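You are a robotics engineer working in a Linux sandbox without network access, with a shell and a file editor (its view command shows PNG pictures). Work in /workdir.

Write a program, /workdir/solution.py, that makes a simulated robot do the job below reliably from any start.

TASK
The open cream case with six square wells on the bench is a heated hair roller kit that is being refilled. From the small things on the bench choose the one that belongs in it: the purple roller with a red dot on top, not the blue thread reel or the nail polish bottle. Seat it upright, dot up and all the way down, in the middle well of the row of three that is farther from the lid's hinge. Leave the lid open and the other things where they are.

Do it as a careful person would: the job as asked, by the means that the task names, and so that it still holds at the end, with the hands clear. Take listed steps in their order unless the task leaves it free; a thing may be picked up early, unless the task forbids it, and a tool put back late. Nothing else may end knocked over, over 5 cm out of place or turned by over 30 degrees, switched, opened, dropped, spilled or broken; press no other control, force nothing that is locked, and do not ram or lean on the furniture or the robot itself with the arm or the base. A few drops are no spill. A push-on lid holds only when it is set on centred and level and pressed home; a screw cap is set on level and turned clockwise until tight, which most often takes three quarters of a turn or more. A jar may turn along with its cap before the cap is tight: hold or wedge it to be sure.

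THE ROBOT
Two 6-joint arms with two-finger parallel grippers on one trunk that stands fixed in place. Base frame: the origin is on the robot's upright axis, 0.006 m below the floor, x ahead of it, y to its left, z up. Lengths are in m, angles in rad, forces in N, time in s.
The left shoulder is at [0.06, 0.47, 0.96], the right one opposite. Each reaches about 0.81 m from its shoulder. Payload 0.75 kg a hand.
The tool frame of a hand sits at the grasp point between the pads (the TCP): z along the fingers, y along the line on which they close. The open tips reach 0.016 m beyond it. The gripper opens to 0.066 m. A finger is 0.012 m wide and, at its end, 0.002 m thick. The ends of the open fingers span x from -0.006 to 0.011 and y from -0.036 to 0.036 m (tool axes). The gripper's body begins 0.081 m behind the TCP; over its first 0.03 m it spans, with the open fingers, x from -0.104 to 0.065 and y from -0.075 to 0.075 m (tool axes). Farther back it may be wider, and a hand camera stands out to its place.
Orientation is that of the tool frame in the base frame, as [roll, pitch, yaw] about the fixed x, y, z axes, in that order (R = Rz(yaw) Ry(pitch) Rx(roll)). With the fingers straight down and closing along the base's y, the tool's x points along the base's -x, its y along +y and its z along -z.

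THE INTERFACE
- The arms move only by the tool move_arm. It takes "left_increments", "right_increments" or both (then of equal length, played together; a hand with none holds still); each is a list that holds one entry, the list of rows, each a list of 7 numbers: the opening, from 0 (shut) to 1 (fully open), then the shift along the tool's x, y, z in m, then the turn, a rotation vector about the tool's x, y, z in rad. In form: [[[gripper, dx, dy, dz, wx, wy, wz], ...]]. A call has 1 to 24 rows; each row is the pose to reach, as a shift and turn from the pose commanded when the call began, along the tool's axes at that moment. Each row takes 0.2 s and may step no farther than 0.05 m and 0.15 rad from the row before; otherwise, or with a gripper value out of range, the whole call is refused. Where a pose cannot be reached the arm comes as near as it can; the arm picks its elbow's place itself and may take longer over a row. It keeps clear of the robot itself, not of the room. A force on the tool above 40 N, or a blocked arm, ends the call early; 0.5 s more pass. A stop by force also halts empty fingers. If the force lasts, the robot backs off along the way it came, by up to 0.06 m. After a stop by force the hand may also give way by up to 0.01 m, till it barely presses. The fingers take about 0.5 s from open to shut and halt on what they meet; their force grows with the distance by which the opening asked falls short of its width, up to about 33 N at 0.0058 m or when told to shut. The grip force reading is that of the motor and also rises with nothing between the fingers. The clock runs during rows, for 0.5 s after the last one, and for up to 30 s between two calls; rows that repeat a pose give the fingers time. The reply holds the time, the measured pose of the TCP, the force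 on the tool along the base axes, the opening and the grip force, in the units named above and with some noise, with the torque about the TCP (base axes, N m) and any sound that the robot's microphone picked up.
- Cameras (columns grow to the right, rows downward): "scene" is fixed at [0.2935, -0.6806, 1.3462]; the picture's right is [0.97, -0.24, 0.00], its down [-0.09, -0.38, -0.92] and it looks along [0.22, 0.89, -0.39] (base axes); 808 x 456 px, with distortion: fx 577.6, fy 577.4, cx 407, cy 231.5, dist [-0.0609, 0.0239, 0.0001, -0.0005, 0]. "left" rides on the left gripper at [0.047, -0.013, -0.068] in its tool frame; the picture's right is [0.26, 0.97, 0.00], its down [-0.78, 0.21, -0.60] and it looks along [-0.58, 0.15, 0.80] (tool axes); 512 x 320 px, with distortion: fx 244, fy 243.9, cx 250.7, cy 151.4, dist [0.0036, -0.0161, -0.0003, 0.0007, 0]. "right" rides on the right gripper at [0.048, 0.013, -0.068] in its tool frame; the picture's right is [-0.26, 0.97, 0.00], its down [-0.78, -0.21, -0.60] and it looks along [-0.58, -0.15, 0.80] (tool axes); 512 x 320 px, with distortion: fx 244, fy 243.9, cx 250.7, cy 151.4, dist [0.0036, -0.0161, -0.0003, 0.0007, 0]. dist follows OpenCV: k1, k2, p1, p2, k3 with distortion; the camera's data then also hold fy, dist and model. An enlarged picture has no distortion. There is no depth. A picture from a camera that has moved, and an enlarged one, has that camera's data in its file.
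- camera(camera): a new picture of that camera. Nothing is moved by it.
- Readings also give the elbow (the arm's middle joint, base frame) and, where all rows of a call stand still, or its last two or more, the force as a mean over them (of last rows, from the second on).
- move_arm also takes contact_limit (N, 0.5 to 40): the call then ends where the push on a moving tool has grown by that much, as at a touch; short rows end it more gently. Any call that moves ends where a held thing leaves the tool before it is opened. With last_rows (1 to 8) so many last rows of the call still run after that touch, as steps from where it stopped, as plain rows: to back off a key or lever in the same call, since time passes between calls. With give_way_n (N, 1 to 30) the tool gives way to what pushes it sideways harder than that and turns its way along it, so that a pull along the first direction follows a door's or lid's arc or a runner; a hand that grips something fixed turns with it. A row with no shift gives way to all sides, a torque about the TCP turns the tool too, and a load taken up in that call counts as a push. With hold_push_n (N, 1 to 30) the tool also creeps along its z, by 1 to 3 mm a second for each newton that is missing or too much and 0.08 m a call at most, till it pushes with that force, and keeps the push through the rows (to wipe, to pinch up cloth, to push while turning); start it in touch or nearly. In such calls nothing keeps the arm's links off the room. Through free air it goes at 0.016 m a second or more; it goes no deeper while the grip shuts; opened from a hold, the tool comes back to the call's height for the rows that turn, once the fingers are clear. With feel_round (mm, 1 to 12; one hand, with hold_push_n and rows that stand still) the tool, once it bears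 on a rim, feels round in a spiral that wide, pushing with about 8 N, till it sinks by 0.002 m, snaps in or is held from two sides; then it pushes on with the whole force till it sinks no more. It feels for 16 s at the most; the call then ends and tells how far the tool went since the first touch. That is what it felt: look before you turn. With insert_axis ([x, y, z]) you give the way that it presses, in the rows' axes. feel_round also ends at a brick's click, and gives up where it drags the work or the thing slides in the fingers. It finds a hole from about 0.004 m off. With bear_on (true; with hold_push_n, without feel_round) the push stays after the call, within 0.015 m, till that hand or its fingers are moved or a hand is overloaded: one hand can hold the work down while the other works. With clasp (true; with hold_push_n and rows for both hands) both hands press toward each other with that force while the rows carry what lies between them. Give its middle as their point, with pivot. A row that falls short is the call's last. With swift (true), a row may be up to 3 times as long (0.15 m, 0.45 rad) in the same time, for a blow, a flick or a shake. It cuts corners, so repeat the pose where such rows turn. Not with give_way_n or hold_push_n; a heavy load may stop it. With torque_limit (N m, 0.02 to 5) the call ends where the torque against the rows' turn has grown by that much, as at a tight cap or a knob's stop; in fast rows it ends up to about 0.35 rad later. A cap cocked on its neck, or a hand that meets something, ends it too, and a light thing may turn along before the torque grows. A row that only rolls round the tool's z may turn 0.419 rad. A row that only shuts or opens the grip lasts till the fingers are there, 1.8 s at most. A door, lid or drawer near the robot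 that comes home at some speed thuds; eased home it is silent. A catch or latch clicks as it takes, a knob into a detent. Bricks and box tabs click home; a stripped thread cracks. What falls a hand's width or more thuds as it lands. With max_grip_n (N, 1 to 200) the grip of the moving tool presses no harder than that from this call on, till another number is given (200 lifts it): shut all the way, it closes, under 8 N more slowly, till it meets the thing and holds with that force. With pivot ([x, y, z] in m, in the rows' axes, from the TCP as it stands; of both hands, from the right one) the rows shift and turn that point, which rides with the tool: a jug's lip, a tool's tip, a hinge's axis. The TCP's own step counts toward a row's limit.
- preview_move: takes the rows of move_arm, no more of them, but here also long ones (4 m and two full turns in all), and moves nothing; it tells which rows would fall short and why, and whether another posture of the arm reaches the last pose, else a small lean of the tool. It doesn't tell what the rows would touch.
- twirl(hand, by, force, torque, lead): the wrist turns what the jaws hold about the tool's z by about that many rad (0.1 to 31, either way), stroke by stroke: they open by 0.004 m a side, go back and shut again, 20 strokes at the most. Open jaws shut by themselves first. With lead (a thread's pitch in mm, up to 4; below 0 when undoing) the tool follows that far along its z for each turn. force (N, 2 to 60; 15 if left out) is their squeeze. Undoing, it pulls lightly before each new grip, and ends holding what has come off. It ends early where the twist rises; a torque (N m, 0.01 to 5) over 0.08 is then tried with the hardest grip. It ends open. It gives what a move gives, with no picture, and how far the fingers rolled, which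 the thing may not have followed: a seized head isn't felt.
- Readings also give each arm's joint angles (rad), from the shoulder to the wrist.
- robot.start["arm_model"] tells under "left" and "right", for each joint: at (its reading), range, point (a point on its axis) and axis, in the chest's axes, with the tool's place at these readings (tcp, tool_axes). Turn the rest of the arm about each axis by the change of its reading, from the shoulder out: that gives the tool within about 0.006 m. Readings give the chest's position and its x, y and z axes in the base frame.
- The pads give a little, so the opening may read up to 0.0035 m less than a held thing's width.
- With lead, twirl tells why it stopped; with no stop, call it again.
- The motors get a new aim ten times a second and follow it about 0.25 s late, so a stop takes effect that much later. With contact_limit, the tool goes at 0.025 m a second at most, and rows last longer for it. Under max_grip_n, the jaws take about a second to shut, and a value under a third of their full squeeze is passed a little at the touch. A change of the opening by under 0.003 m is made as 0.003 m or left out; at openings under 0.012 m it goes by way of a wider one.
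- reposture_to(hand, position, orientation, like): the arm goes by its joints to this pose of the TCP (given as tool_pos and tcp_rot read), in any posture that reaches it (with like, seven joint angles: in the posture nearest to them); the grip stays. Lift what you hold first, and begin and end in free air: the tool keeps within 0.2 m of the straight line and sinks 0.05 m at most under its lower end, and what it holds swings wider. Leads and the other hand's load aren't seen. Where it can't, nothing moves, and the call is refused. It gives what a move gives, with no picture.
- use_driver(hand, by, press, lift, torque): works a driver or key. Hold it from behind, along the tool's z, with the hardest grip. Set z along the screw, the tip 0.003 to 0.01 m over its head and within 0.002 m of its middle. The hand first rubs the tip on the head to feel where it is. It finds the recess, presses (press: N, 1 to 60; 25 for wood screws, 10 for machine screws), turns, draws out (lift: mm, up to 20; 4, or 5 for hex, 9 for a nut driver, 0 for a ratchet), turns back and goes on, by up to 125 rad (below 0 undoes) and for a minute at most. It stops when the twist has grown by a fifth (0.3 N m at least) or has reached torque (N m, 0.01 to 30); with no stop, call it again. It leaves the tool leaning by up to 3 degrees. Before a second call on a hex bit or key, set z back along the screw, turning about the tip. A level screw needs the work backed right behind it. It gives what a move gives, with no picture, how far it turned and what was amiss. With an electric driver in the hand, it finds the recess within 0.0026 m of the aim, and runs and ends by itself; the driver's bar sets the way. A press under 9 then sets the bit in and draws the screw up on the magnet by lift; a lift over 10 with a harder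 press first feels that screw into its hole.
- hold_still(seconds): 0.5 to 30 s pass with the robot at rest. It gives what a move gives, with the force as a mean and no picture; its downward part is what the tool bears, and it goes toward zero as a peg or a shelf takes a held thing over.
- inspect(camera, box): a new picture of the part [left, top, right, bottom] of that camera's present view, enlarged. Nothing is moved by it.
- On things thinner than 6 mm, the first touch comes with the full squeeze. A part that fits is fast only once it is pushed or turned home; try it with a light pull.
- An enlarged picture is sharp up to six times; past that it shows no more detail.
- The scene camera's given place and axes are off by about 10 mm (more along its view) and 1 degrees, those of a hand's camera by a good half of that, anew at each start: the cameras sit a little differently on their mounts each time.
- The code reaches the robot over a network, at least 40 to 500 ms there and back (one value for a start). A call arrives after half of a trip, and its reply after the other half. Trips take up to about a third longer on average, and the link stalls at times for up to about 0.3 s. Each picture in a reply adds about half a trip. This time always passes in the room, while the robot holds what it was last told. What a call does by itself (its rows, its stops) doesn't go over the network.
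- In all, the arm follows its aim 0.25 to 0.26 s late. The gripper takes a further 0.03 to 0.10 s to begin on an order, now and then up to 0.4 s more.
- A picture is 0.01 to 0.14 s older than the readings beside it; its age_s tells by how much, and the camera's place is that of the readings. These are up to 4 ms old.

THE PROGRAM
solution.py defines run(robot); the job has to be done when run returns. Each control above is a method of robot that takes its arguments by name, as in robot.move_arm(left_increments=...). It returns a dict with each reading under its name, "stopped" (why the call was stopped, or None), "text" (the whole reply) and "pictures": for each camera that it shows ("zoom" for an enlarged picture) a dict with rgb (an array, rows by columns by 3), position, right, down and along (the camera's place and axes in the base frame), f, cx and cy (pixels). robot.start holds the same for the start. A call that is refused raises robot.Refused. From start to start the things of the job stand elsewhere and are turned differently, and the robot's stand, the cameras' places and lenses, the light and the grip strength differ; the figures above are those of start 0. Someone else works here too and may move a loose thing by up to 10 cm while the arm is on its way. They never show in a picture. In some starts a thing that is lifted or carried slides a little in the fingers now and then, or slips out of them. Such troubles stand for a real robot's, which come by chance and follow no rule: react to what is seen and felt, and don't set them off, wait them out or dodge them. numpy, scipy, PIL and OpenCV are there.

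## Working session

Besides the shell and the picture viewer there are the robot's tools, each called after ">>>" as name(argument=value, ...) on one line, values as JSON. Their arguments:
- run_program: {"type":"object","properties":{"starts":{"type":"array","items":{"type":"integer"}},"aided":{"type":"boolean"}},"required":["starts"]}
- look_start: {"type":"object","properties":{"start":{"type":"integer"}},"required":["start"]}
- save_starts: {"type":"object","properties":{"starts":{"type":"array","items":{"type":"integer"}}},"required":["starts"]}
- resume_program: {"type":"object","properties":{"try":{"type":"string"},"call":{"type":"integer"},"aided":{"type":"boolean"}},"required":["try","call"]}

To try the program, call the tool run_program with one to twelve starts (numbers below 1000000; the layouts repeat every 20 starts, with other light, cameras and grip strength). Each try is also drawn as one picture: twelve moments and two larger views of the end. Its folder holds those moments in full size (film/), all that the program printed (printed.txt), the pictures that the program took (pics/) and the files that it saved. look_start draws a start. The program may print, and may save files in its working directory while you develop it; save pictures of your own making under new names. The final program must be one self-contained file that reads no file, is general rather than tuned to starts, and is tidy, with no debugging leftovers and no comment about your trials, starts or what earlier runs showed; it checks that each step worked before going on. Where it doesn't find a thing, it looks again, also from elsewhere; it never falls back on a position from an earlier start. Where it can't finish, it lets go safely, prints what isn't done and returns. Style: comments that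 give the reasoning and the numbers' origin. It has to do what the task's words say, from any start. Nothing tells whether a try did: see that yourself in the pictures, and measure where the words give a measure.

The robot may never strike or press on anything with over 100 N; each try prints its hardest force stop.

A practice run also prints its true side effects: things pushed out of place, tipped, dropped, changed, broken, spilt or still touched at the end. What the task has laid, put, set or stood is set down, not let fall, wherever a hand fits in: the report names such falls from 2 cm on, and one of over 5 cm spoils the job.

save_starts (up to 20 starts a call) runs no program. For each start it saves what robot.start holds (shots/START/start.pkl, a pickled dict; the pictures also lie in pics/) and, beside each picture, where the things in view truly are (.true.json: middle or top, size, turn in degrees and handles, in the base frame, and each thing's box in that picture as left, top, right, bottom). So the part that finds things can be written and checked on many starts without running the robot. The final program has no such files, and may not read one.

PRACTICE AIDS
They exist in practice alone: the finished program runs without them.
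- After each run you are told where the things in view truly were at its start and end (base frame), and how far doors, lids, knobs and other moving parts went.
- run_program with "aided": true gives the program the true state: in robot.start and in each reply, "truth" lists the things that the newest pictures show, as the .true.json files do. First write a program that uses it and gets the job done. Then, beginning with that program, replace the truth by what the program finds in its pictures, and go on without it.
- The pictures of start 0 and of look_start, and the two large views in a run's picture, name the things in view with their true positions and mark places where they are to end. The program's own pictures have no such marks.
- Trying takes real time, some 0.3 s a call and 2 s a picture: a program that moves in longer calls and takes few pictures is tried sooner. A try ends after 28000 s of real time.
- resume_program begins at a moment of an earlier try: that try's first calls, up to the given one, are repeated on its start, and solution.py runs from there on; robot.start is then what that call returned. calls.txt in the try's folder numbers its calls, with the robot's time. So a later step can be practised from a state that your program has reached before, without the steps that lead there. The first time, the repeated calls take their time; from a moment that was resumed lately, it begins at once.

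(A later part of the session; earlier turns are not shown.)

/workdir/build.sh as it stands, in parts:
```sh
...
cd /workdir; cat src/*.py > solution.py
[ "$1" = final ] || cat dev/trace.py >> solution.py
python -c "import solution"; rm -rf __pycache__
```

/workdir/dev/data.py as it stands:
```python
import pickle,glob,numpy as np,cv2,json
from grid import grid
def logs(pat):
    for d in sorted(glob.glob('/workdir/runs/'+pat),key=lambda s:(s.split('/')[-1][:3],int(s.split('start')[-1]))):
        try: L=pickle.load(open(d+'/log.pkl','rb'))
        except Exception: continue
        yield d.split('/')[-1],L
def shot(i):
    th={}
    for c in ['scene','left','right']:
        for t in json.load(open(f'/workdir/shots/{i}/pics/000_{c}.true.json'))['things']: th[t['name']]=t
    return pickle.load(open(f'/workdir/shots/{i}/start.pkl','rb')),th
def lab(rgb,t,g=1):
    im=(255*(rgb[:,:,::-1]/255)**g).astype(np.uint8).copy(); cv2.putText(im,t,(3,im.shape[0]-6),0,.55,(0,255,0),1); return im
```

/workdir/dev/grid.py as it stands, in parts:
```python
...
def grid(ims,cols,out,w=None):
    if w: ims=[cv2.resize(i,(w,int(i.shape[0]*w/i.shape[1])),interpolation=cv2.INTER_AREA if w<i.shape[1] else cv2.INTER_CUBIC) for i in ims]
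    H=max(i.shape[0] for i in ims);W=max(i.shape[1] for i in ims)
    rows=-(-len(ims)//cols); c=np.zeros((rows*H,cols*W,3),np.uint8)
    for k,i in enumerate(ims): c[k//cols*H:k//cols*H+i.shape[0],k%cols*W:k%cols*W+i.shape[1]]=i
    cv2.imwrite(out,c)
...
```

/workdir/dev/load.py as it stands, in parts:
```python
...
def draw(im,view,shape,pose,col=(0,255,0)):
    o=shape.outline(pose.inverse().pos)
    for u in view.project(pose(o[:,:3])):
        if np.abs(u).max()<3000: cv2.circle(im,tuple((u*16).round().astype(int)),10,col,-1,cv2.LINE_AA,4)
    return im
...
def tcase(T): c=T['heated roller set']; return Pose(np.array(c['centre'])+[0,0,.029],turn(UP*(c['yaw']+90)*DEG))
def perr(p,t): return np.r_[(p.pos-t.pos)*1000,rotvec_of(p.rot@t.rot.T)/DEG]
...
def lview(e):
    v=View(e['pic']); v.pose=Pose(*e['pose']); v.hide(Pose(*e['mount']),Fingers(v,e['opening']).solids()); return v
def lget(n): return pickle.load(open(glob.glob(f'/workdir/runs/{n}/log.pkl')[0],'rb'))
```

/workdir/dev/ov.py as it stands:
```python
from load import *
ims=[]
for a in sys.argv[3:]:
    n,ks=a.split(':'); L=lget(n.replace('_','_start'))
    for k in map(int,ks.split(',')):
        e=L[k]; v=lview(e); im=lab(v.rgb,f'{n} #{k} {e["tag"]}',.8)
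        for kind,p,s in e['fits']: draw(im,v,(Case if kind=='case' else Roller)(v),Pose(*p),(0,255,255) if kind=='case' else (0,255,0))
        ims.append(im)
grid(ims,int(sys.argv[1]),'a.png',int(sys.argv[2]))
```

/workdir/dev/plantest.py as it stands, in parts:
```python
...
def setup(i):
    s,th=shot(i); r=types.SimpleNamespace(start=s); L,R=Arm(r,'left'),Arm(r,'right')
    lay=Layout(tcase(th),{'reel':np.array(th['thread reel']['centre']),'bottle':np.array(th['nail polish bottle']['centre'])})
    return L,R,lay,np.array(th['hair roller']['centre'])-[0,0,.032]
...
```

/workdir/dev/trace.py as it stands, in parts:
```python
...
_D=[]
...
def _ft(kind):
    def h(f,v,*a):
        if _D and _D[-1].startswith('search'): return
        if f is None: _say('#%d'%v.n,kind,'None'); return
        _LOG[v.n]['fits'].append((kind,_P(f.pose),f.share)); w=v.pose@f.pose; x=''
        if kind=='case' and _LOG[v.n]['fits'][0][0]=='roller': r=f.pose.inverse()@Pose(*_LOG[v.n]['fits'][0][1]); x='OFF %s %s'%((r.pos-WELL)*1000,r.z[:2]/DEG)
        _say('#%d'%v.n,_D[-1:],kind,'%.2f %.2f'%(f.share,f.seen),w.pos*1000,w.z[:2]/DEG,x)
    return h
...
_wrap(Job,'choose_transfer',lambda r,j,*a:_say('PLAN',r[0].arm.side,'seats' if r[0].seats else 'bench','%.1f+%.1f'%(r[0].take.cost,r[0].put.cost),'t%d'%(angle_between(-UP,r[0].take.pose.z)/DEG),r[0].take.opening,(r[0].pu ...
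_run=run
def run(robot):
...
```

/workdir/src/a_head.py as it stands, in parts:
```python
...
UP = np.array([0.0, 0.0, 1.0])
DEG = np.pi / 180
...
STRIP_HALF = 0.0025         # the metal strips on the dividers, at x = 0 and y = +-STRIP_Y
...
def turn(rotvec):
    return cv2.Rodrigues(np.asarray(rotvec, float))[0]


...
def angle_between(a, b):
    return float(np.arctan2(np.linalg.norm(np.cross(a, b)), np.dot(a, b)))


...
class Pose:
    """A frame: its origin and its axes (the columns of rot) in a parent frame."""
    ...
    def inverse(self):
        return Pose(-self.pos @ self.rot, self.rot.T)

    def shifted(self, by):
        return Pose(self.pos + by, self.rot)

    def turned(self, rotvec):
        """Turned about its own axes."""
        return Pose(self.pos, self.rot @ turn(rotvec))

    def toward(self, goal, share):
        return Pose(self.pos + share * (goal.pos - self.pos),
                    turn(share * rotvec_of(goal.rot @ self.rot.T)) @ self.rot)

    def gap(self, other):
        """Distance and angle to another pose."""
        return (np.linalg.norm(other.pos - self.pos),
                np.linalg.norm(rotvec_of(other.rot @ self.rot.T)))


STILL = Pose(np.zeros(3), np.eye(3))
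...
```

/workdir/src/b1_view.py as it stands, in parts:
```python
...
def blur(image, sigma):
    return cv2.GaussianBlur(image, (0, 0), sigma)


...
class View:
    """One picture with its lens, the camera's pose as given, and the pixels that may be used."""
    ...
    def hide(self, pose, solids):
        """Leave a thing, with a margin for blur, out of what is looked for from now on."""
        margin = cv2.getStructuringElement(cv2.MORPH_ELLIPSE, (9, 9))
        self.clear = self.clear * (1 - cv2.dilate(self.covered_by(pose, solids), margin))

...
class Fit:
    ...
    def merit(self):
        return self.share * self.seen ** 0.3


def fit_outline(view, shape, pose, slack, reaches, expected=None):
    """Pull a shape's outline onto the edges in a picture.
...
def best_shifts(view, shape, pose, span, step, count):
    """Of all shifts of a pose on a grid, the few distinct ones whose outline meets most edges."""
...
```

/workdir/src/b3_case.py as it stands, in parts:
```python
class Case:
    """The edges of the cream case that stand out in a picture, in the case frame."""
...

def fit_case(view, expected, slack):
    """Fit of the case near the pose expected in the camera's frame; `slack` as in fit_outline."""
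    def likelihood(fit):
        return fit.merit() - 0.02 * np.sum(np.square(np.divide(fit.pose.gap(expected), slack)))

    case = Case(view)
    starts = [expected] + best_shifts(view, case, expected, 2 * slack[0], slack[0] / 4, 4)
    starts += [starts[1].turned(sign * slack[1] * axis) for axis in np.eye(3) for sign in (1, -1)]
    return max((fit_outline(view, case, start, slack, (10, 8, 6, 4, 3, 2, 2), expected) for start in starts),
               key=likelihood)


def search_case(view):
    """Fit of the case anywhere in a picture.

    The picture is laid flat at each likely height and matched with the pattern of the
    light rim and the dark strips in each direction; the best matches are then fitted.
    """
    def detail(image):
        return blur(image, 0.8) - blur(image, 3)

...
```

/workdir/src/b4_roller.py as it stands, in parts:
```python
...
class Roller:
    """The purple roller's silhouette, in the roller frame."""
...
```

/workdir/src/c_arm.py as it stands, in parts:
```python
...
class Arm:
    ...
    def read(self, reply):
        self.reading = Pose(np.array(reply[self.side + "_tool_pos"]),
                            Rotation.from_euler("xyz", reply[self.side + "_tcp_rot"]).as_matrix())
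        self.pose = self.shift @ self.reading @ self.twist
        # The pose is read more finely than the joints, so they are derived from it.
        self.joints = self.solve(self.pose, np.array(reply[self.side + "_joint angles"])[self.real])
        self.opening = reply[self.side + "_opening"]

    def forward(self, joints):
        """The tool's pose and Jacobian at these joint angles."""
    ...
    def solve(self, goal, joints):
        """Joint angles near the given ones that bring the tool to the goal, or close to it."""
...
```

>>> run_program(starts=[30,25,29,31,24,37])

```text
start 30: the program ran to its end; ended at 429 s after 148 calls; force stops 0; side effects: none; picture: runs/009_start30/film.png
truly, at the start (base frame, m): hair roller middle [0.622, -0.095, 0.873], turned -131.0 degrees; roller set front middle well top [0.51, 0.091, 0.885], turned -88.0 degrees; thread reel middle [0.385, -0.024, 0.861], turned -178.0 degrees; roller set switch middle [0.471, 0.029, 0.867], turned to -0.0 degrees (shut 0.0, open 16.0); lid middle [0.39, -0.134, 0.891], turned -178.0 degrees; heated roller set middle [0.541, 0.092, 0.87], turned -88.0 degrees; polishing brush middle [0.552, 0.308, 0.966], turned to 0.0 degrees (shut 0.0, open 360.0); nail polish bottle middle [0.39, -0.134, 0.858], turned -178.0 degrees; shoe polisher switch middle [0.47, 0.43, 0.941], turned to -0.0 degrees (shut 0.0, open 16.0); heated roller set lid middle [0.669, 0.097, 0.967], turned to 97.3 degrees (shut 0.0, open 100.0); locker three door middle [0.559, 0.077, 1.425], turned to 0.0 degrees (shut 0.0, open 88.0)
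truly, at the end (base frame, m): hair roller middle [0.51, -0.115, 0.873], turned -122.0 degrees; roller set front middle well top [0.51, 0.091, 0.885], turned -88.0 degrees; roller set switch middle [0.471, 0.029, 0.867], turned to -0.0 degrees (shut 0.0, open 16.0); thread reel middle [0.385, -0.024, 0.861], turned -178.0 degrees; lid middle [0.39, -0.134, 0.891], turned -178.0 degrees; nail polish bottle middle [0.39, -0.134, 0.858], turned -178.0 degrees; heated roller set middle [0.541, 0.092, 0.87], turned -88.0 degrees; heated roller set lid middle [0.669, 0.097, 0.967], turned to 97.3 degrees (shut 0.0, open 100.0); heated roller set cord middle [0.677, 0.016, 0.852]; shoe duster middle [0.522, -0.266, 0.844], its own corners [[0.648, -0.186, 0.846], [0.392, -0.204, 0.844], [0.397, -0.336, 0.844], [0.653, -0.318, 0.846]], 100% lying open; heated roller set plug middle [0.78, 0.045, 0.858], turned -27.0 degrees; polishing brush middle [0.552, 0.308, 0.966], turned to 0.0 degrees (shut 0.0, open 360.0)
truly, parts that move: roller set switch turns from 0 (shut) to 16 (open) degrees: -0 at the start, -0 to -0 on the way, -0 at the end; polishing brush turns from 0 (shut) to 360 (open) degrees: 0 at the start, 0 to 0 on the way, 0 at the end; shoe polisher switch turns from 0 (shut) to 16 (open) degrees: -0 at the start, -0 to -0 on the way, -0 at the end; heated roller set lid turns from 0 (shut) to 100 (open) degrees: 97.3 at the start, 97.3 to 97.3 on the way, 97.3 at the end; locker three door turns from 0 (shut) to 88 (open) degrees: 0 at the start, 0 to 0 on the way, 0 at the end; locker two door turns from 0 (shut) to 88 (open) degrees: 0 at the start, 0 to 0 on the way, 0 at the end
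Starting over: the roller is no longer where it was.
Starting over: the roller is no longer where it was.
Starting over: the roller is no longer where it was.
Starting over: the roller is no longer where it was.
Starting over: the roller is no longer where it was.
Starting over: the roller is no longer where it was.
Starting over: the roller is no longer where it was.
Starting over: the roller is no longer where it was.
Starting over: the roller is no longer where it was.
Starting over: the roller is no longer where it was.
Starting over: the roller is no longer where it was.
Starting over: the roller is no longer where it was.
Starting over: the roller is no longer where it was.
Not done: the roller is not seated in its well (the roller is no longer where it was).

start 25: the program ran to its end; ended at 100 s after 59 calls; force stops 0; side effects: none; picture: runs/009_start25/film.png
truly, at the start (base frame, m): hair roller middle [0.639, -0.029, 0.883], turned 26.0 degrees; roller set front middle well top [0.548, 0.131, 0.895], turned -84.0 degrees; lid middle [0.443, -0.101, 0.901], turned -174.0 degrees; nail polish bottle middle [0.443, -0.101, 0.868], turned -174.0 degrees; thread reel middle [0.431, 0.008, 0.871], turned -174.0 degrees; roller set switch middle [0.513, 0.067, 0.877], turned to -0.0 degrees (shut 0.0, open 16.0); heated roller set middle [0.579, 0.134, 0.88], turned -84.0 degrees; polishing brush middle [0.576, 0.35, 0.976], turned to 0.0 degrees (shut 0.0, open 360.0); shoe duster middle [0.584, -0.224, 0.854], its own corners [[0.704, -0.137, 0.856], [0.45, -0.172, 0.854], [0.463, -0.303, 0.854], [0.718, -0.268, 0.856]], 100% lying open; shoe polisher switch middle [0.486, 0.466, 0.951], turned to -0.0 degrees (shut 0.0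, open 16.0)
truly, at the end (base frame, m): hair roller middle [0.549, 0.13, 0.927], turned 11.0 degrees; roller set front middle well top [0.548, 0.131, 0.895], turned -84.0 degrees; shoe polisher switch middle [0.486, 0.466, 0.951], turned to -0.0 degrees (shut 0.0, open 16.0); polishing brush middle [0.576, 0.35, 0.976], turned to 0.0 degrees (shut 0.0, open 360.0); lid middle [0.443, -0.101, 0.901], turned -174.0 degrees; nail polish bottle middle [0.443, -0.101, 0.868], turned -174.0 degrees; shoe polisher middle [0.569, 0.42, 0.968], turned -84.0 degrees; thread reel middle [0.431, 0.008, 0.871], turned -174.0 degrees; roller set switch middle [0.513, 0.067, 0.877], turned to -0.0 degrees (shut 0.0, open 16.0); heated roller set middle [0.579, 0.134, 0.88], turned -84.0 degrees; shoe duster middle [0.584, -0.224, 0.854], its own corners [[0.704, -0.137, 0.856], [0.45, -0.172, 0.854], [0.463, -0.303, 0.854], [0.718, -0.268, 0.856]], 100% lying open; heated roller set lid middle [0.708, 0.148, 0.976], turned to 98.1 degrees (shut 0.0, open 100.0); valet bench left top drawer middle [0.469, 0.506, 0.708], slid to 0.0 (shut 0.0, open 0.32)
truly, parts that move: roller set switch turns from 0 (shut) to 16 (open) degrees: -0 at the start, -0 to -0 on the way, -0 at the end; polishing brush turns from 0 (shut) to 360 (open) degrees: 0 at the start, 0 to 0 on the way, 0 at the end; shoe polisher switch turns from 0 (shut) to 16 (open) degrees: -0 at the start, -0 to -0 on the way, -0 at the end; heated roller set lid turns from 0 (shut) to 100 (open) degrees: 98 at the start, 98 to 98.1 on the way, 98.1 at the end; locker three door turns from 0 (shut) to 88 (open) degrees: 0 at the start, 0 to 0 on the way, 0 at the end; valet bench left top drawer slides from 0 (shut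) to 320 (open) mm: 0 at the start, 0 to 0 on the way, 0 at the end; locker two door turns from 0 (shut) to 88 (open) degrees: 0 at the start, 0 to 0 on the way, 0 at the end
The roller is seated in the front middle well.

start 29: the program ran to its end; ended at 69 s after 43 calls; force stops 0; side effects: none; picture: runs/009_start29/film.png
truly, at the start (base frame, m): hair roller middle [0.545, -0.046, 0.887], turned -159.0 degrees; roller set front middle well top [0.543, 0.116, 0.899], turned -90.0 degrees; lid middle [0.414, -0.104, 0.905], turned 180.0 degrees; nail polish bottle middle [0.414, -0.104, 0.872], turned 180.0 degrees; thread reel middle [0.414, 0.006, 0.875], turned 180.0 degrees; roller set switch middle [0.501, 0.056, 0.881], turned to -0.0 degrees (shut 0.0, open 16.0); heated roller set middle [0.574, 0.116, 0.884], turned -90.0 degrees; polishing brush middle [0.594, 0.331, 0.98], turned to 0.0 degrees (shut 0.0, open 360.0); shoe polisher switch middle [0.517, 0.456, 0.955], turned to -0.0 degrees (shut 0.0, open 16.0); shoe duster middle [0.541, -0.241, 0.858], its own corners [[0.67, -0.167, 0.86], [0.413, -0.174, 0.858], [0.413, -0.307, 0.858], [0.67, -0.298, 0.86]], 100% lying open; heated roller set lid middle [0.703, 0.116, 0.98], turned to 97.6 degrees (shut 0.0, open 100.0); shoe polisher middle [0.594, 0.401, 0.971], turned -90.0 degrees
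truly, at the end (base frame, m): hair roller middle [0.543, 0.114, 0.931], turned -138.0 degrees; roller set front middle well top [0.543, 0.116, 0.899], turned -90.0 degrees; lid middle [0.414, -0.104, 0.905], turned 180.0 degrees; shoe polisher switch middle [0.517, 0.456, 0.955], turned to -0.0 degrees (shut 0.0, open 16.0); nail polish bottle middle [0.414, -0.104, 0.872], turned 180.0 degrees; polishing brush middle [0.594, 0.331, 0.98], turned to 0.0 degrees (shut 0.0, open 360.0); shoe polisher middle [0.594, 0.401, 0.971], turned -90.0 degrees; thread reel middle [0.414, 0.006, 0.875], turned 180.0 degrees; shoe duster middle [0.541, -0.241, 0.858], its own corners [[0.67, -0.167, 0.86], [0.413, -0.174, 0.858], [0.413, -0.307, 0.858], [0.67, -0.298, 0.86]], 100% lying open; roller set switch middle [0.501, 0.056, 0.881], turned to -0.0 degrees (shut 0.0, open 16.0); heated roller set middle [0.574, 0.116, 0.884], turned -90.0 degrees; heated roller set lid middle [0.703, 0.116, 0.98], turned to 97.7 degrees (shut 0.0, open 100.0)
truly, parts that move: roller set switch turns from 0 (shut) to 16 (open) degrees: -0 at the start, -0 to -0 on the way, -0 at the end; polishing brush turns from 0 (shut) to 360 (open) degrees: 0 at the start, 0 to 0 on the way, 0 at the end; shoe polisher switch turns from 0 (shut) to 16 (open) degrees: -0 at the start, -0 to -0 on the way, -0 at the end; heated roller set lid turns from 0 (shut) to 100 (open) degrees: 97.6 at the start, 97.6 to 97.7 on the way, 97.7 at the end; locker three door turns from 0 (shut) to 88 (open) degrees: 0 at the start, 0 to 0 on the way, 0 at the end; locker two door turns from 0 (shut) to 88 (open) degrees: 0 at the start, 0 to 0 on the way, 0 at the end
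The roller is seated in the front middle well.

start 31: the program ran to its end; ended at 147 s after 99 calls; force stops 0; side effects: none; picture: runs/009_start31/film.png
truly, at the start (base frame, m): hair roller middle [0.664, -0.065, 0.884], turned -13.0 degrees; roller set front middle well top [0.509, 0.086, 0.896], turned -86.0 degrees; lid middle [0.395, -0.142, 0.902], turned -176.0 degrees; thread reel middle [0.387, -0.032, 0.872], turned -176.0 degrees; nail polish bottle middle [0.395, -0.142, 0.869], turned -176.0 degrees; polishing brush middle [0.545, 0.304, 0.977], turned to 0.0 degrees (shut 0.0, open 360.0); heated roller set middle [0.54, 0.088, 0.881], turned -86.0 degrees; heated roller set lid middle [0.664, 0.096, 0.981], turned to 93.9 degrees (shut 0.0, open 100.0); shoe polisher middle [0.541, 0.374, 0.968], turned -86.0 degrees; shoe duster middle [0.531, -0.27, 0.855], its own corners [[0.655, -0.187, 0.857], [0.399, -0.212, 0.855], [0.408, -0.344, 0.855], [0.663, -0.319, 0.857]], 100% lying open; locker three door middle [0.559, 0.073, 1.435], turned to 0.0 degrees (shut 0.0, open 88.0); heated roller set cord middle [0.677, 0.016, 0.862]
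truly, at the end (base frame, m): hair roller middle [0.505, 0.088, 0.928], turned -30.0 degrees; roller set front middle well top [0.509, 0.086, 0.896], turned -86.0 degrees; lid middle [0.395, -0.142, 0.902], turned -176.0 degrees; polishing brush middle [0.545, 0.304, 0.977], turned to 0.0 degrees (shut 0.0, open 360.0); nail polish bottle middle [0.395, -0.142, 0.869], turned -176.0 degrees; shoe polisher middle [0.541, 0.374, 0.968], turned -86.0 degrees; thread reel middle [0.387, -0.032, 0.872], turned -176.0 degrees; shoe duster middle [0.531, -0.27, 0.855], its own corners [[0.655, -0.187, 0.857], [0.399, -0.212, 0.855], [0.408, -0.344, 0.855], [0.663, -0.319, 0.857]], 100% lying open; heated roller set middle [0.54, 0.088, 0.881], turned -86.0 degrees; roller set switch middle [0.471, 0.023, 0.878], turned to -0.0 degrees (shut 0.0, open 16.0); heated roller set lid middle [0.664, 0.096, 0.98], turned to 94.2 degrees (shut 0.0, open 100.0); valet bench left top drawer middle [0.445, 0.464, 0.709], slid to 0.0 (shut 0.0, open 0.32); locker two door middle [0.541, 0.333, 1.435], turned to 0.0 degrees (shut 0.0, open 88.0)
truly, parts that move: polishing brush turns from 0 (shut) to 360 (open) degrees: 0 at the start, 0 to 0 on the way, 0 at the end; heated roller set lid turns from 0 (shut) to 100 (open) degrees: 93.9 at the start, 93.9 to 94.2 on the way, 94.2 at the end; locker three door turns from 0 (shut) to 88 (open) degrees: 0 at the start, 0 to 0 on the way, 0 at the end; locker two door turns from 0 (shut) to 88 (open) degrees: 0 at the start, 0 to 0 on the way, 0 at the end; roller set switch turns from 0 (shut) to 16 (open) degrees: -0 at the start, -0 to -0 on the way, -0 at the end; valet bench left top drawer slides from 0 (shut) to 320 (open) mm: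 0 at the start, 0 to 0 on the way, 0 at the end; shoe polisher switch turns from 0 (shut) to 16 (open) degrees: -0 at the start, -0 to -0 on the way, -0 at the end
Starting over: the left arm stopped in row 5 (left hand): the held thing left the tool; the commanded pose is now the measured one.
Starting over: the roller did not go down into the well.
The roller is seated in the front middle well.

start 24: the program ran to its end; ended at 115 s after 62 calls; force stops 0; side effects: none; picture: runs/009_start24/film.png
truly, at the start (base frame, m): hair roller middle [0.595, -0.127, 0.884], turned -43.0 degrees; roller set front middle well top [0.572, 0.095, 0.896], turned -90.0 degrees; thread reel middle [0.442, -0.015, 0.872], turned -180.0 degrees; lid middle [0.443, -0.125, 0.903], turned -180.0 degrees; roller set switch middle [0.53, 0.035, 0.878], turned to -0.0 degrees (shut 0.0, open 16.0); nail polish bottle middle [0.443, -0.125, 0.869], turned -180.0 degrees; heated roller set middle [0.602, 0.095, 0.881], turned -90.0 degrees; polishing brush middle [0.622, 0.31, 0.977], turned to 0.0 degrees (shut 0.0, open 360.0)
truly, at the end (base frame, m): hair roller middle [0.573, 0.093, 0.928], turned 16.0 degrees; roller set front middle well top [0.572, 0.095, 0.896], turned -90.0 degrees; lid middle [0.443, -0.125, 0.903], turned -180.0 degrees; nail polish bottle middle [0.443, -0.125, 0.869], turned -180.0 degrees; shoe polisher switch middle [0.544, 0.435, 0.952], turned to -0.0 degrees (shut 0.0, open 16.0); polishing brush middle [0.622, 0.31, 0.977], turned to 0.0 degrees (shut 0.0, open 360.0); thread reel middle [0.442, -0.015, 0.872], turned -180.0 degrees; shoe duster middle [0.57, -0.262, 0.855], its own corners [[0.699, -0.187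, 0.857], [0.442, -0.196, 0.855], [0.443, -0.328, 0.856], [0.699, -0.319, 0.857]], 100% lying open; shoe polisher middle [0.621, 0.38, 0.969], turned -90.0 degrees; roller set switch middle [0.53, 0.035, 0.878], turned to -0.0 degrees (shut 0.0, open 16.0); heated roller set middle [0.602, 0.095, 0.881], turned -90.0 degrees
truly, parts that move: roller set switch turns from 0 (shut) to 16 (open) degrees: -0 at the start, -0 to -0 on the way, -0 at the end; polishing brush turns from 0 (shut) to 360 (open) degrees: 0 at the start, 0 to 0 on the way, 0 at the end; heated roller set lid turns from 0 (shut) to 100 (open) degrees: 91.4 at the start, 91.4 to 91.4 on the way, 91.4 at the end; shoe polisher switch turns from 0 (shut) to 16 (open) degrees: -0 at the start, -0 to -0 on the way, -0 at the end; locker three door turns from 0 (shut) to 88 (open) degrees: 0 at the start, 0 to 0 on the way, 0 at the end
The roller is seated in the front middle well.

start 37: the program ran to its end; ended at 93 s after 60 calls; force stops 0; side effects: none; picture: runs/009_start37/film.png
truly, at the start (base frame, m): hair roller middle [0.515, -0.063, 0.884], turned 35.0 degrees; roller set front middle well top [0.555, 0.087, 0.896], turned -97.0 degrees; thread reel middle [0.413, -0.007, 0.872], turned 173.0 degrees; lid middle [0.4, -0.116, 0.902], turned 173.0 degrees; roller set switch middle [0.506, 0.033, 0.877], turned to -0.0 degrees (shut 0.0, open 16.0); nail polish bottle middle [0.4, -0.116, 0.869], turned 173.0 degrees; heated roller set middle [0.585, 0.083, 0.881], turned -97.0 degrees; polishing brush middle [0.631, 0.295, 0.977], turned to 0.0 degrees (shut 0.0, open 360.0)
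truly, at the end (base frame, m): hair roller middle [0.556, 0.085, 0.928], turned 69.0 degrees; roller set front middle well top [0.555, 0.087, 0.896], turned -97.0 degrees; lid middle [0.4, -0.116, 0.902], turned 173.0 degrees; nail polish bottle middle [0.4, -0.116, 0.869], turned 173.0 degrees; shoe duster middle [0.51, -0.267, 0.855], its own corners [[0.647, -0.208, 0.856], [0.391, -0.186, 0.855], [0.375, -0.317, 0.855], [0.631, -0.339, 0.857]], 100% lying open; polishing brush middle [0.631, 0.295, 0.977], turned to 0.0 degrees (shut 0.0, open 360.0); thread reel middle [0.413, -0.007, 0.872], turned 173.0 degrees; shoe polisher middle [0.639, 0.364, 0.968], turned -97.0 degrees; roller set switch middle [0.506, 0.033, 0.877], turned to -0.0 degrees (shut 0.0, open 16.0); heated roller set middle [0.585, 0.083, 0.881], turned -97.0 degrees
truly, parts that move: roller set switch turns from 0 (shut) to 16 (open) degrees: -0 at the start, -0 to -0 on the way, -0 at the end; polishing brush turns from 0 (shut) to 360 (open) degrees: 0 at the start, 0 to 0 on the way, 0 at the end; heated roller set lid turns from 0 (shut) to 100 (open) degrees: 100 at the start, 100 to 100 on the way, 100 at the end; locker three door turns from 0 (shut) to 88 (open) degrees: 0 at the start, 0 to 0 on the way, 0 at the end; shoe polisher switch turns from 0 (shut) to 16 (open) degrees: -0 at the start, -0 to -0 on the way, -0 at the end
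The roller is seated in the front middle well.
```

```bash
cd /workdir && cut -c1-140 runs/009_start30/trace.txt | sed -n '5,10p;17,46p'; echo; grep -n "left the tool" runs/009_start31/trace.txt | head -1 | cut -c1-20; awk '/left the tool/{f=1} f' runs/009_start31/trace.txt | cut -c1-140 | sed -n '3,42p'
```

```text
#3 spot bottle[ 382 -113] roller[605 -72]
#scene spot reel[406 -48] bottle[ 403 -152] roller[ 640 -106]
move l [ 297 286 1050] t11 s370 err [-1.3 1. 1.6]
move r [411 -5 980] t25 s537 err [ 1.3 -2.4 -21.3]
#4 ['ready'] case 0.65 0.87 [537.9 93.9 896.6] [1.5 0.3]
CAL right [ -7.5 16. -12.4] [ 2.6 -1. 3.5] mount 0.91
#6 spot reel[379 -9] bottle[ 386 -121]
#scene spot bottle[ 403 -152] reel[405 -48] roller[ 640 -106]
move r [ 523 -150 960] t15 s552 err [-0.9 0.6 -3.7]
#7 spot roller[619 -79]
#7 ['see_roller'] roller 0.85 1.00 [616.5 -82.6 828.3] [0.2 1.1]
#7 spot
PLAN right bench 0.3+14.8 t40 0.066 [ 503 -104 874] {'bottle': [386, -121], 'reel': [379, -9]}
move r [587 -98 923] t40 s533 err [-0.3 0.8 -2.7]
#8 ['pick'] roller 0.82 0.90 [618.6 -84.8 827.6] [0.2 0.8]
move r [616 -85 871] t40 s553 err [-0.1 0.9 -2.2]
#9 ['pick'] roller 0.90 1.00 [617. -84.7 828. ] [0.6 1.1]
GRIP right 0.0 0.0397
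#10 ['pick'] roller 0.89 0.80 [617.8 -84.7 828.4] [0.7 1. ]
#10 ['pick'] roller 0.90 0.80 [617.8 -84.7 828.4] [0.7 1. ]
#10 ['pick'] roller 0.26 0.71 [618.9 -81. 806.9] [ 2.6 -3.2]
#10 ['pick'] roller 0.15 0.65 [623.1 -74.1 784.3] [ 4.8 -5.7]
move r [617 -84 894] t39 s558 err [ 0.4 -1.3 -6.2]
#11 ['carry'] roller 0.88 0.81 [618. -86.2 846.4] [1.4 1.6]
#11 ['carry'] roller 0.89 0.80 [617.9 -86.2 846.4] [1.3 1.5]
#11 ['carry'] roller 0.22 0.71 [618.4 -83.1 824.8] [ 4. -2.3]
#11 ['carry'] roller 0.22 0.70 [618.1 -83.3 825. ] [ 3.9 -2.4]
move r [ 503 -104 894] t40 s456 err [ 0.7 -2.8 -2. ]
#12 ['carry'] roller 0.87 0.80 [ 504.3 -108.1 850.7] [0.9 1.5]
#12 ['carry'] roller 0.87 0.80 [ 504.3 -108.1 850.7] [0.9 1.4]
#12 ['carry'] roller 0.27 0.71 [ 504.7 -104.5 829.3] [ 3.7 -2.2]
#12 ['carry'] roller 0.20 0.55 [ 505.7 -107.4 821.2] [1.5 1.5]
move r [ 503 -104 870] t40 s452 err [0.9 1. 2.7]
move r [ 503 -104 867] t40 s451 err [0.6 0.6 2.4]
move r [ 503 -104 865] t40 s451 err [1.4 0.2 4.9]
GRIP right 0.066 0.0658

61:! move the left a
move l [ 387 44 1057] t25 s531 err [ 2. 0.1 -3.1]
move l [ 327 96 1003] t5 s499 err [ 0.1 0. -2.2]
#17 spot bottle[ 407 -147]? reel[392 -34] roller[441 40]
#17 ['see_roller'] roller 0.85 1.00 [420.1 39.4 864.5] [30.6 6.4]
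move l [ 355 101 1003] t5 s511 err [-1. 0.2 -0.4]
#18 spot reel[394 -34]? roller[440 39]
#18 ['see_roller'] roller 0.90 1.00 [420.3 38.3 865.1] [31.5 6.1]
move l [ 334 40 1003] t5 s549 err [-0.5 -0.4 -0.4]
#19 spot roller[431 38]
#19 ['see_roller'] roller 0.80 1.00 [414. 35.6 863.5] [31.9 5.7]
move l [ 397 138 1003] t5 s517 err [-1.3 -0.3 -1.4]
#20 spot bottle[ 409 -150] reel[397 -35] roller[447 35]
#20 ['see_roller'] roller 0.84 1.00 [425.8 38.1 865.4] [32. 5.4]
#20 spot bottle[ 409 -150] reel[397 -35]
PLAN left seats 9.7+4.2 t16 0.066 [508 89 940] {'reel': [391, -32], 'bottle': [405, -150]}
move l [434 46 961] t16 s546 err [ 0.1 0.3 -2.2]
#21 ['pick'] roller 0.94 0.68 [414.5 30.1 864.8] [32.6 6.1]
move l [436 34 902] t16 s538 err [ 0.5 -0.8 -0.2]
#22 ['pick'] roller 0.86 0.97 [412.9 31.5 866.9] [34.5 6.7]
move l [435 36 903] t16 s537 err [ 1.6 -2. -1.5]
#23 ['pick'] roller 0.87 0.94 [412.9 31.5 867.2] [34.5 6.6]
GRIP left 0.0 0.0398
#24 ['pick'] roller 0.90 0.78 [413. 30.8 867.2] [34.4 5.6]
#24 ['pick'] roller 0.90 0.78 [413. 30.8 867.2] [34.4 5.6]
#24 ['pick'] roller 0.84 0.78 [413. 30.8 867.2] [34.3 5.6]
#24 ['pick'] roller 0.30 0.42 [394.1 26. 838.7] [34.4 7.5]
move l [ 413 42 1009] t16 s556 err [ 0.8 -0.5 0.5]
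#25 ['carry'] roller 0.92 0.79 [390.4 38.1 974.9] [34.5 5.5]
#25 ['carry'] roller 0.92 0.79 [390.4 38.1 974.9] [34.5 5.5]
#25 ['carry'] roller 0.91 0.79 [390.4 38.1 974.9] [34.6 5.5]
#25 ['carry'] roller 0.33 0.42 [372.5 34.2 947.6] [34.3 6.5]
move l [508 89 971] t49 s453 err [-3.4 0.5 0.5]
#26 ['carry'] roller 0.92 0.79 [504.6 90. 929.7] [ 3.1 -1.6]
#26 ['carry'] roller 0.92 0.79 [504.6 90. 929.7] [ 3.1 -1.6]
#26 ['carry'] roller 0.40 0.48 [504.8 88.9 909. ] [ 4.1 -0.8]
#26 ['carry'] roller 0.26 0.52 [503.9 84.7 890.6] [6.3 3.5]
#27 ['seat'] roller 0.91 0.79 [504.6 90. 929.7] [ 3.2 -1.6]
#27 ['seat'] roller 0.91 0.79 [504.6 90. 929.7] [ 3.2 -1.6]
#27 ['seat'] roller 0.41 0.47 [504.9 88.8 908.2] [ 4.2 -0.8]
#27 ['seat'] roller 0.38 0.42 [503.7 89.2 901.4] [ 4.8 -1.1]
```

```bash
cd /workdir && cut -c1-140 runs/009_start30/trace.txt | sed -n '47,62p'; echo; grep -E "OFF|move" runs/009_start31/trace.txt | awk '/#27/{f=1} f' | cut -c1-150 | sed 's/.*OFF/OFF/' | sed -n '1,25p' | paste - -; cd dev; python ov.py 3 512 009_30:13,14,15 009_31:17,27,36
python - <<'E'
p='trace.py'; s=open(p).read()
s=s.replace("if _D and _D[-1].startswith('search'): return","if _D and (_D[-1].startswith('search') or _D[-1]=='held_roller'): _LAST.append(f); return")
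s=s.replace("_run=run","_LAST=[]\ndef _hr(r,j,v,h): _ft('roller')(max(_LAST[-4:],key=Fit.merit),v)\n_wrap(Job,'held_roller',_hr)\n_run=run")
open(p,'w').write(s)
E
```

```text
move r [ 459 -140 959] t40 s422 err [-0.6 -0. -3.8]
move r [ 410 -150 978] t5 s510 err [-0.3 0. 0.6]
#13 spot reel[377 -9] bottle[ 381 -117]? roller[505 -99]
#13 ['see_roller'] roller 0.99 1.00 [ 503.7 -100.5 829. ] [0.5 0.5]
#13 spot reel[377 -9] bottle[ 381 -117]?
move r [ 252 -240 1050] t11 s393 err [-1.8 -0.8 1.5]
move l [391 -3 977] t15 s549 err [-1.9 -0.9 1.9]
#14 spot roller[ 508 -111]
#14 ['see_roller'] roller 0.88 1.00 [ 509.5 -109.2 825.9] [ 1.2 -6.3]
#14 spot
PLAN left seats 4.5+0.8 t49 0.066 [505 101 925] {'bottle': [386, -121], 'reel': [377, -9]}
move l [483 -81 923] t49 s538 err [-0.7 0.2 -0.8]
#15 ['pick'] roller 0.92 0.55 [ 492.7 -130.1 833.6] [ 0.3 -3.5]
! pick the roller is no longer where it was
move l [450 -42 985] t49 s502 err [-0.7 0.2 -2.6]
move l [ 297 286 1050] t11 s370 err [-2. -0.1 2.1]

OFF [-0.4 11.1 32. ] [ 2.4 -2.8]	move l [505 80 962] t53 s444 err [-2.2 1.4 -2.2]
OFF [-2.7 1.5 19.4] [ 0.1 -0.7]	move l [505 80 962] t52 s445 err [-0.5 -0.9 0.3]
OFF [-0.6 -0.6 22. ] [ 0.3 -0.7]	move l [505 80 945] t52 s441 err [ 1.8 -2.6 11.7]
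OFF [ 1.7 -4.8 15.4] [-0.7 0.8]	move l [505 82 963] t54 s440 err [ 1.3 0.7 -6.9]
OFF [ 0. -0. 15.] [-0.2 0.8]	move l [506 82 945] t53 s437 err [ 0.7 0.8 10.1]
OFF [ 0.8 -0.5 14.8] [-0.7 1.8]	move l [505 83 944] t55 s433 err [ 1.6 0.1 10.4]
OFF [ 1.7 -1.4 14.5] [-1.2 2.5]	move l [505 84 944] t56 s430 err [ 2.3 -0.9 10.5]
OFF [ 2.1 -2.1 14.7] [-1.9 3. ]	move l [505 85 944] t56 s428 err [ 1.6 -3.4 11.2]
OFF [ 2.7 -3. 15. ] [-2.9 4. ]	move l [503 84 944] t58 s423 err [ 1.8 -3.3 11.1]
OFF [ 3. -3.5 14.9] [-3.8 5.2]	move l [501 83 944] t60 s418 err [ 2.9 -1.8 10.5]
OFF [ 4. -2.9 14.4] [-5. 6.9]	move l [500 84 962] t61 s417 err [ -2.4 2.9 -13.8]
OFF [-1.1 2.3 8.5] [-5.3 5.3]	move l [499 85 938] t60 s415 err [2.3 0.6 3.6]
move l [501 85 977] t60 s423 err [ -1.4 -0.2 -25.2]	
```

View /workdir/dev/a.png

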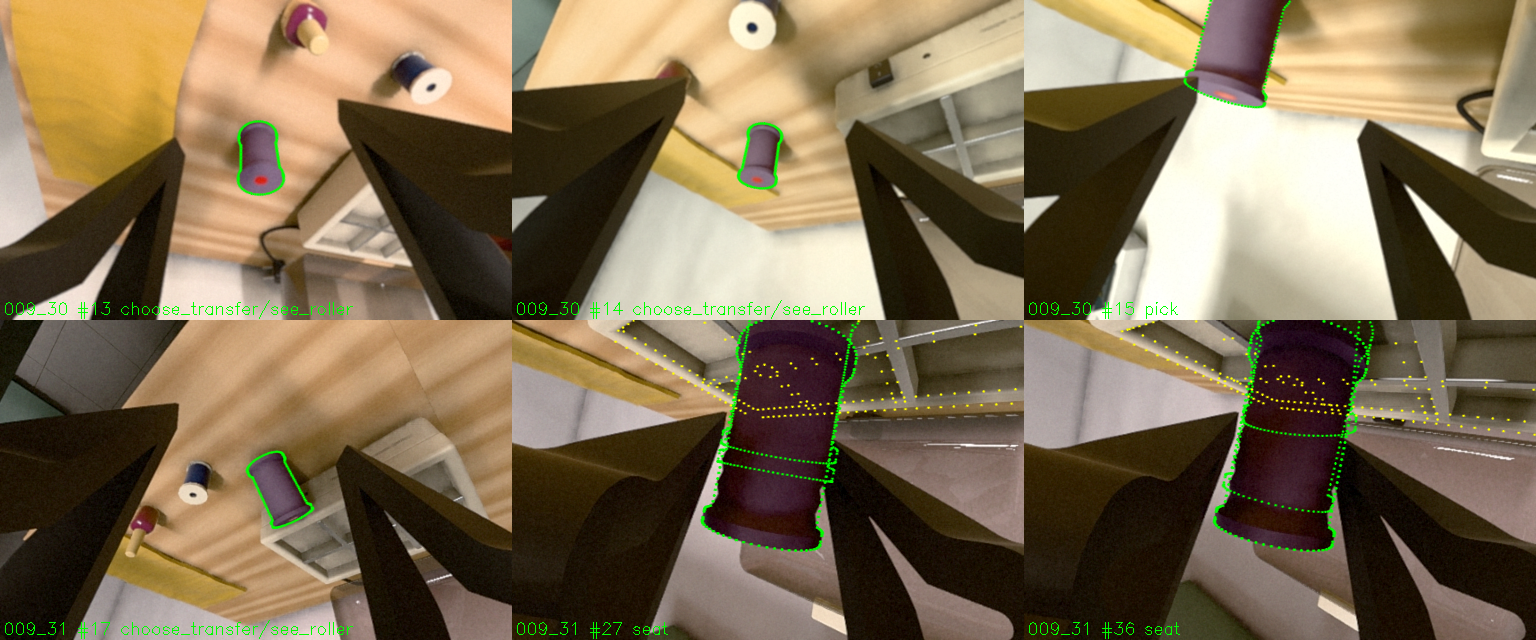

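```bash
cd /workdir/dev && cat > t14.py <<'E'
from plantest import *
L0,R0,_,_=setup(0); A={'left':L0,'right':R0}
def readings(L):
    g={e['cam']:View(e['pic']).pose.inverse()@Pose(*e['pose'])@Pose(*e['mount']) for e in L[:2]}
    return [View(e['pic']).pose@g[e['cam']] for e in L]
if __name__=='__main__':
  out={}
  for d in sorted(glob.glob('../runs/00[679]*')):
    n=d.split('/')[-1]; L=lget(n); T=tcase(shot(int(n.split('start')[1])%20)[1]); rd=readings(L); S=[]; last=[]
    for k,e in enumerate(L[:60]):
        if e['cam']!='left' or k<2 or any(rd[k].gap(p)[0]<.02 for p in last): continue
        v=lview(e); m=Pose(*e['mount'])
        fs=[f for f in e['fits'] if f[0]=='roller']
        if fs: v.hide(Pose(*max(fs,key=lambda f:f[2])[1]),Roller.SOLIDS)
        f=fit_case(v,v.pose.inverse()@T,(.02,5*DEG)); last.append(rd[k])
        if f.share>.74 and f.seen>.45: S.append((k,(rd[k].pos,rd[k].rot),((m.inverse()@f.pose).pos,(m.inverse()@f.pose).rot)))
    out[n]=(S,(T.pos,T.rot))
  pickle.dump(out,open('sight.pkl','wb'))
E
python t14.py; cat > t15.py <<'E'
from t14 import *
D=pickle.load(open('sight.pkl','rb'))
for n,(S,T) in D.items():
    if len(S)<4: continue
    T=Pose(*T); rd=[Pose(*s[1]) for s in S]; tr=[T@Pose(*s[2]).inverse() for s in S]
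    qs=[]
    for r in rd:
        q=L0.zero
        for u in np.linspace(0,1,8): q=L0.solve(L0.tool.toward(r,u),q)
        qs.append(q)
    def res(ps): return np.array([perr(p,t) for p,t in zip(ps,tr)])
    w=np.array([1/2]*3+[1/.7]*3)
    M={'none':(3,lambda x:[r.shifted(x*.01) for r in rd]),
       'twist':(6,lambda x:[r.turned(x[:3]*.05).shifted(x[3:]*.01) for r in rd]),
       'tool6':(9,lambda x:[(r@Pose(x[6:]*.01,turn(x[:3]*.05))).shifted(x[3:6]*.01) for r in rd]),
       'joint':(6,lambda x:[L0.forward(q+x*.04)[0] for q in qs]),
       'j+tw':(9,lambda x:[L0.forward(q+x[:6]*.04)[0].turned(x[6:]*.015) for q in qs])}
    o=[]
    for nm,(k,f) in M.items():
        x=least_squares(lambda x:np.r_[(res(f(x))*w).ravel(),x],np.zeros(k)).x; r=res(f(x)); o.append('%s %.1f/%.1f'%(nm,np.sqrt((r[:,:3]**2).sum(1).mean()),np.sqrt((r[:,3:]**2).sum(1).mean())))
        if nm=='joint': xj=x*.04/DEG
    print(n[2:3],n[9:],len(S),*o,xj)
E
python t15.py; python - <<'E'
from load import *
L=lget('009_start31'); ims=[]
for k in(27,30):
    e=L[k]; v=lview(e); im=lab(v.rgb,'',.8)
    for kind,p,s in e['fits']:
        if kind=='case': draw(im,v,Case(v),Pose(*p),(0,255,255)); print(s)
    ims.append(im[:200])
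grid(ims,1,'a.png',1100)
E
```

```text
7 23 4 none 2.4/1.4 twist 2.4/0.4 tool6 1.0/0.4 joint 2.9/0.7 j+tw 2.6/0.4 [-0.1  0.1 -0.4  0.4  0.6  0.6]
7 29 8 none 8.6/3.8 twist 8.6/1.4 tool6 7.7/1.4 joint 8.6/1.3 j+tw 8.5/1.4 [ 0.3 -1.   0.5 -0.6  0.1 -3. ]
9 25 4 none 6.2/2.1 twist 6.2/1.1 tool6 3.3/1.1 joint 6.0/0.9 j+tw 5.8/0.7 [ 0.4 -0.9  0.7 -0.1 -1.1 -1.1]
9 31 8 none 4.6/5.7 twist 4.6/1.1 tool6 4.4/1.1 joint 4.5/0.7 j+tw 4.5/0.6 [-0.3  1.1 -2.2  0.   2.8 -5.6]
9 37 4 none 7.7/3.9 twist 7.7/2.1 tool6 6.4/2.1 joint 7.7/1.1 j+tw 7.7/1.1 [ 0.7  1.2 -2.  -2.9  3.   0.5]
0.7496783078371824
0.6641163979807208
```

View /workdir/dev/a.png

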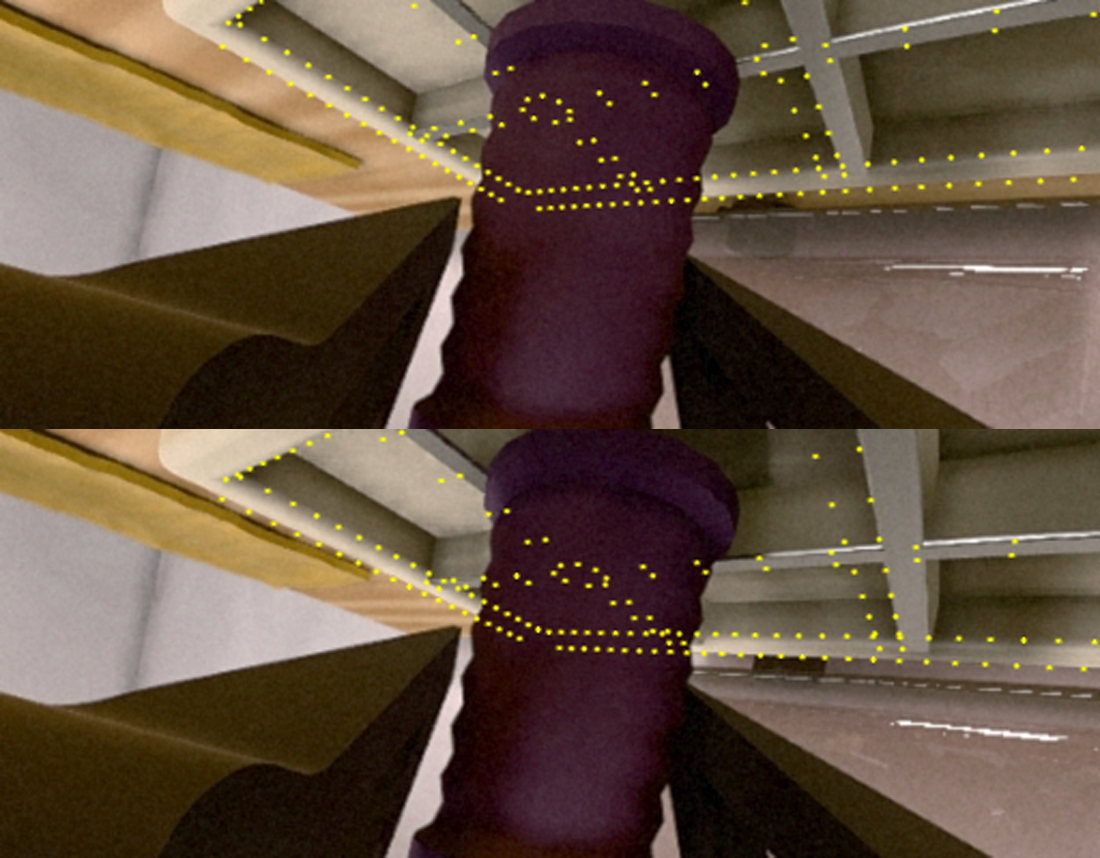

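```bash
cd /workdir && python - <<'E'
p='src/b3_case.py'; s=open(p).read()
a=s.index('def fit_case'); b=s.index('def search_case')
s=s[:a]+'''def fit_case(view, expected, slack):
    """Fit of the case near the pose expected in the camera's frame; `slack` as in fit_outline."""
    def likelihood(fit):
        return fit.merit() - 0.01 * np.sum(np.square(np.divide(fit.pose.gap(expected), slack)))

    def best_of(poses):
        return max((fit_outline(view, case, pose, slack, (10, 8, 6, 4, 3, 2, 2), expected) for pose in poses),
                   key=likelihood)

    case = Case(view)
    starts = [expected] + best_shifts(view, case, expected, 2 * slack[0], slack[0] / 4, 4)
    fit = best_of(starts + [starts[1].turned(sign * slack[1] * axis) for axis in np.eye(3) for sign in (1, -1)])
    for _ in range(2):      # a strip's one edge may have been taken for its other
        fit = best_of(fit.pose @ STILL.shifted(2 * STRIP_HALF * np.array([x, y, 0]))
                      for x, y in product((0, 1, -1), repeat=2))
    return fit


'''+s[b:]
open(p,'w').write(s)
E
cd dev; cat > t16.py <<'E'
from load import *
for d in sorted(glob.glob('../runs/'+sys.argv[1])):
  n=d.split('/')[-1]; L=lget(n); out=[]; prev=None
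  for k,e in enumerate(L):
    if not e['tag'].endswith('seat'): prev=None; continue
    cs=[f for f in e['fits'] if f[0]=='case']; ro=Pose(*max([f for f in e['fits'] if f[0]=='roller'],key=lambda f:f[2])[1])
    v=lview(e); v.hide(ro,Roller.SOLIDS); old=Pose(*cs[0][1])
    if prev is None: out.append('t%d'%(angle_between(-UP,(v.pose@Pose(*e['mount'])).z)/DEG))
    f=fit_case(v,old if prev is None else v.pose.inverse()@prev,(.006,1.5*DEG)); prev=v.pose@f.pose
    dd=((f.pose.inverse()@ro).pos-(old.inverse()@ro).pos)*1000
    out.append('%d'%(f.share*100)+('(%d)%s'%(cs[0][2]*100,dd.round().astype(int)) if np.abs(dd).max()>1 else ''))
  print(n[2:3],n[9:],*out[:9])
E
python t16.py '00[679]*'; python - <<'E'
from t14 import *
D=pickle.load(open('sight.pkl','rb')); S,T=D['009_start30']
for k,r,c in S: print(k,perr(Pose(*T)@Pose(*c).inverse(),Pose(*r)))
L=lget('009_start30'); rd=readings(L); Tc=Pose(*T)
for k in(0,2,14,15):
    e=L[k]; print(k,'mount',perr(Pose(*e['mount']),View(e['pic']).pose.inverse()@rd[k]),[(rd[k]@Pose(*e['mount']).inverse()@Pose(*f[1])).pos*1000 for f in e['fits']])
E
```

```text
6 2 t39 77(72)[ 3  1 -1] 79 77 82 69(66)[-2  6  2] 64(63)[-2  7  1]
6 6 t24 85 82 86 77 79
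7 0 t49 78 74 66 66(66)[-2  6  1]
7 20 t39 79 76(78)[0 1 0] 75 72
7 21 t34 82(78)[1 2 0] 81 85 79
7 23 t45 84 81 69 68
7 24 t34 80 79 71 68(69)[ 0 -2  0]
7 25 t25 86 78 82(77)[ 0 -1  0] 81
7 27 t44 86 83 74
7 28 t50 83 74 80 78 76 73 70 69
7 29 t24 78 76 73 75
7 30
7 31
7 35 t34 80 76 74 74
9 24 t39 79 79 73 70 71
9 25 t24 85 82 77 77
9 29 t44 83 81 83 76 79
9 30
9 31 t49 76 75 79 66 69(63)[ 2 -6 -1] 72 67 65
9 37 t34 81 77 82 79
2 [-7.1  7.1  8.7 -2.8  6.1  5.4]
3 [-2.6  1.9  5.6 -5.3  5.7  6.7]
0 mount [ 2.5  0.7 -0.2  0.1 -0.   0.1] []
2 mount [ 2.5  0.7 -0.2  0.1 -0.   0.1] [array([564.8,  66.6, 919.2])]
14 mount [ 2.5  0.7 -0.2  0.1 -0.   0.1] [array([ 513.8, -125.8,  841.2])]
15 mount [ 2.5  0.7 -0.2  0.1 -0.   0.1] [array([ 504.9, -129. ,  835.2])]
```

```bash
cd /workdir/dev && python - <<'E'
from load import *
ims=[]
for n,k in(('009_start31',30),('006_start2',-2),('007_start0',-2),('007_start28',-3),('009_start25',-3),('009_start24',-1)):
    e=lget(n)[k]; v=lview(e); c=blur(v.log[...,2]-v.log[...,0],.7); c=np.clip((c-np.median(c[:120]))*400+128,0,255)
    im=lab(v.rgb,n,.8)
    for kind,p,s in e['fits']:
        if kind=='case': draw(im,v,Case(v),Pose(*p),(0,255,255))
    ims.append(np.vstack([im[:150],np.dstack([c]*3).astype(np.uint8)[:150]]))
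grid(ims,3,'a.png',560)
E
```

```text
(no output)
```

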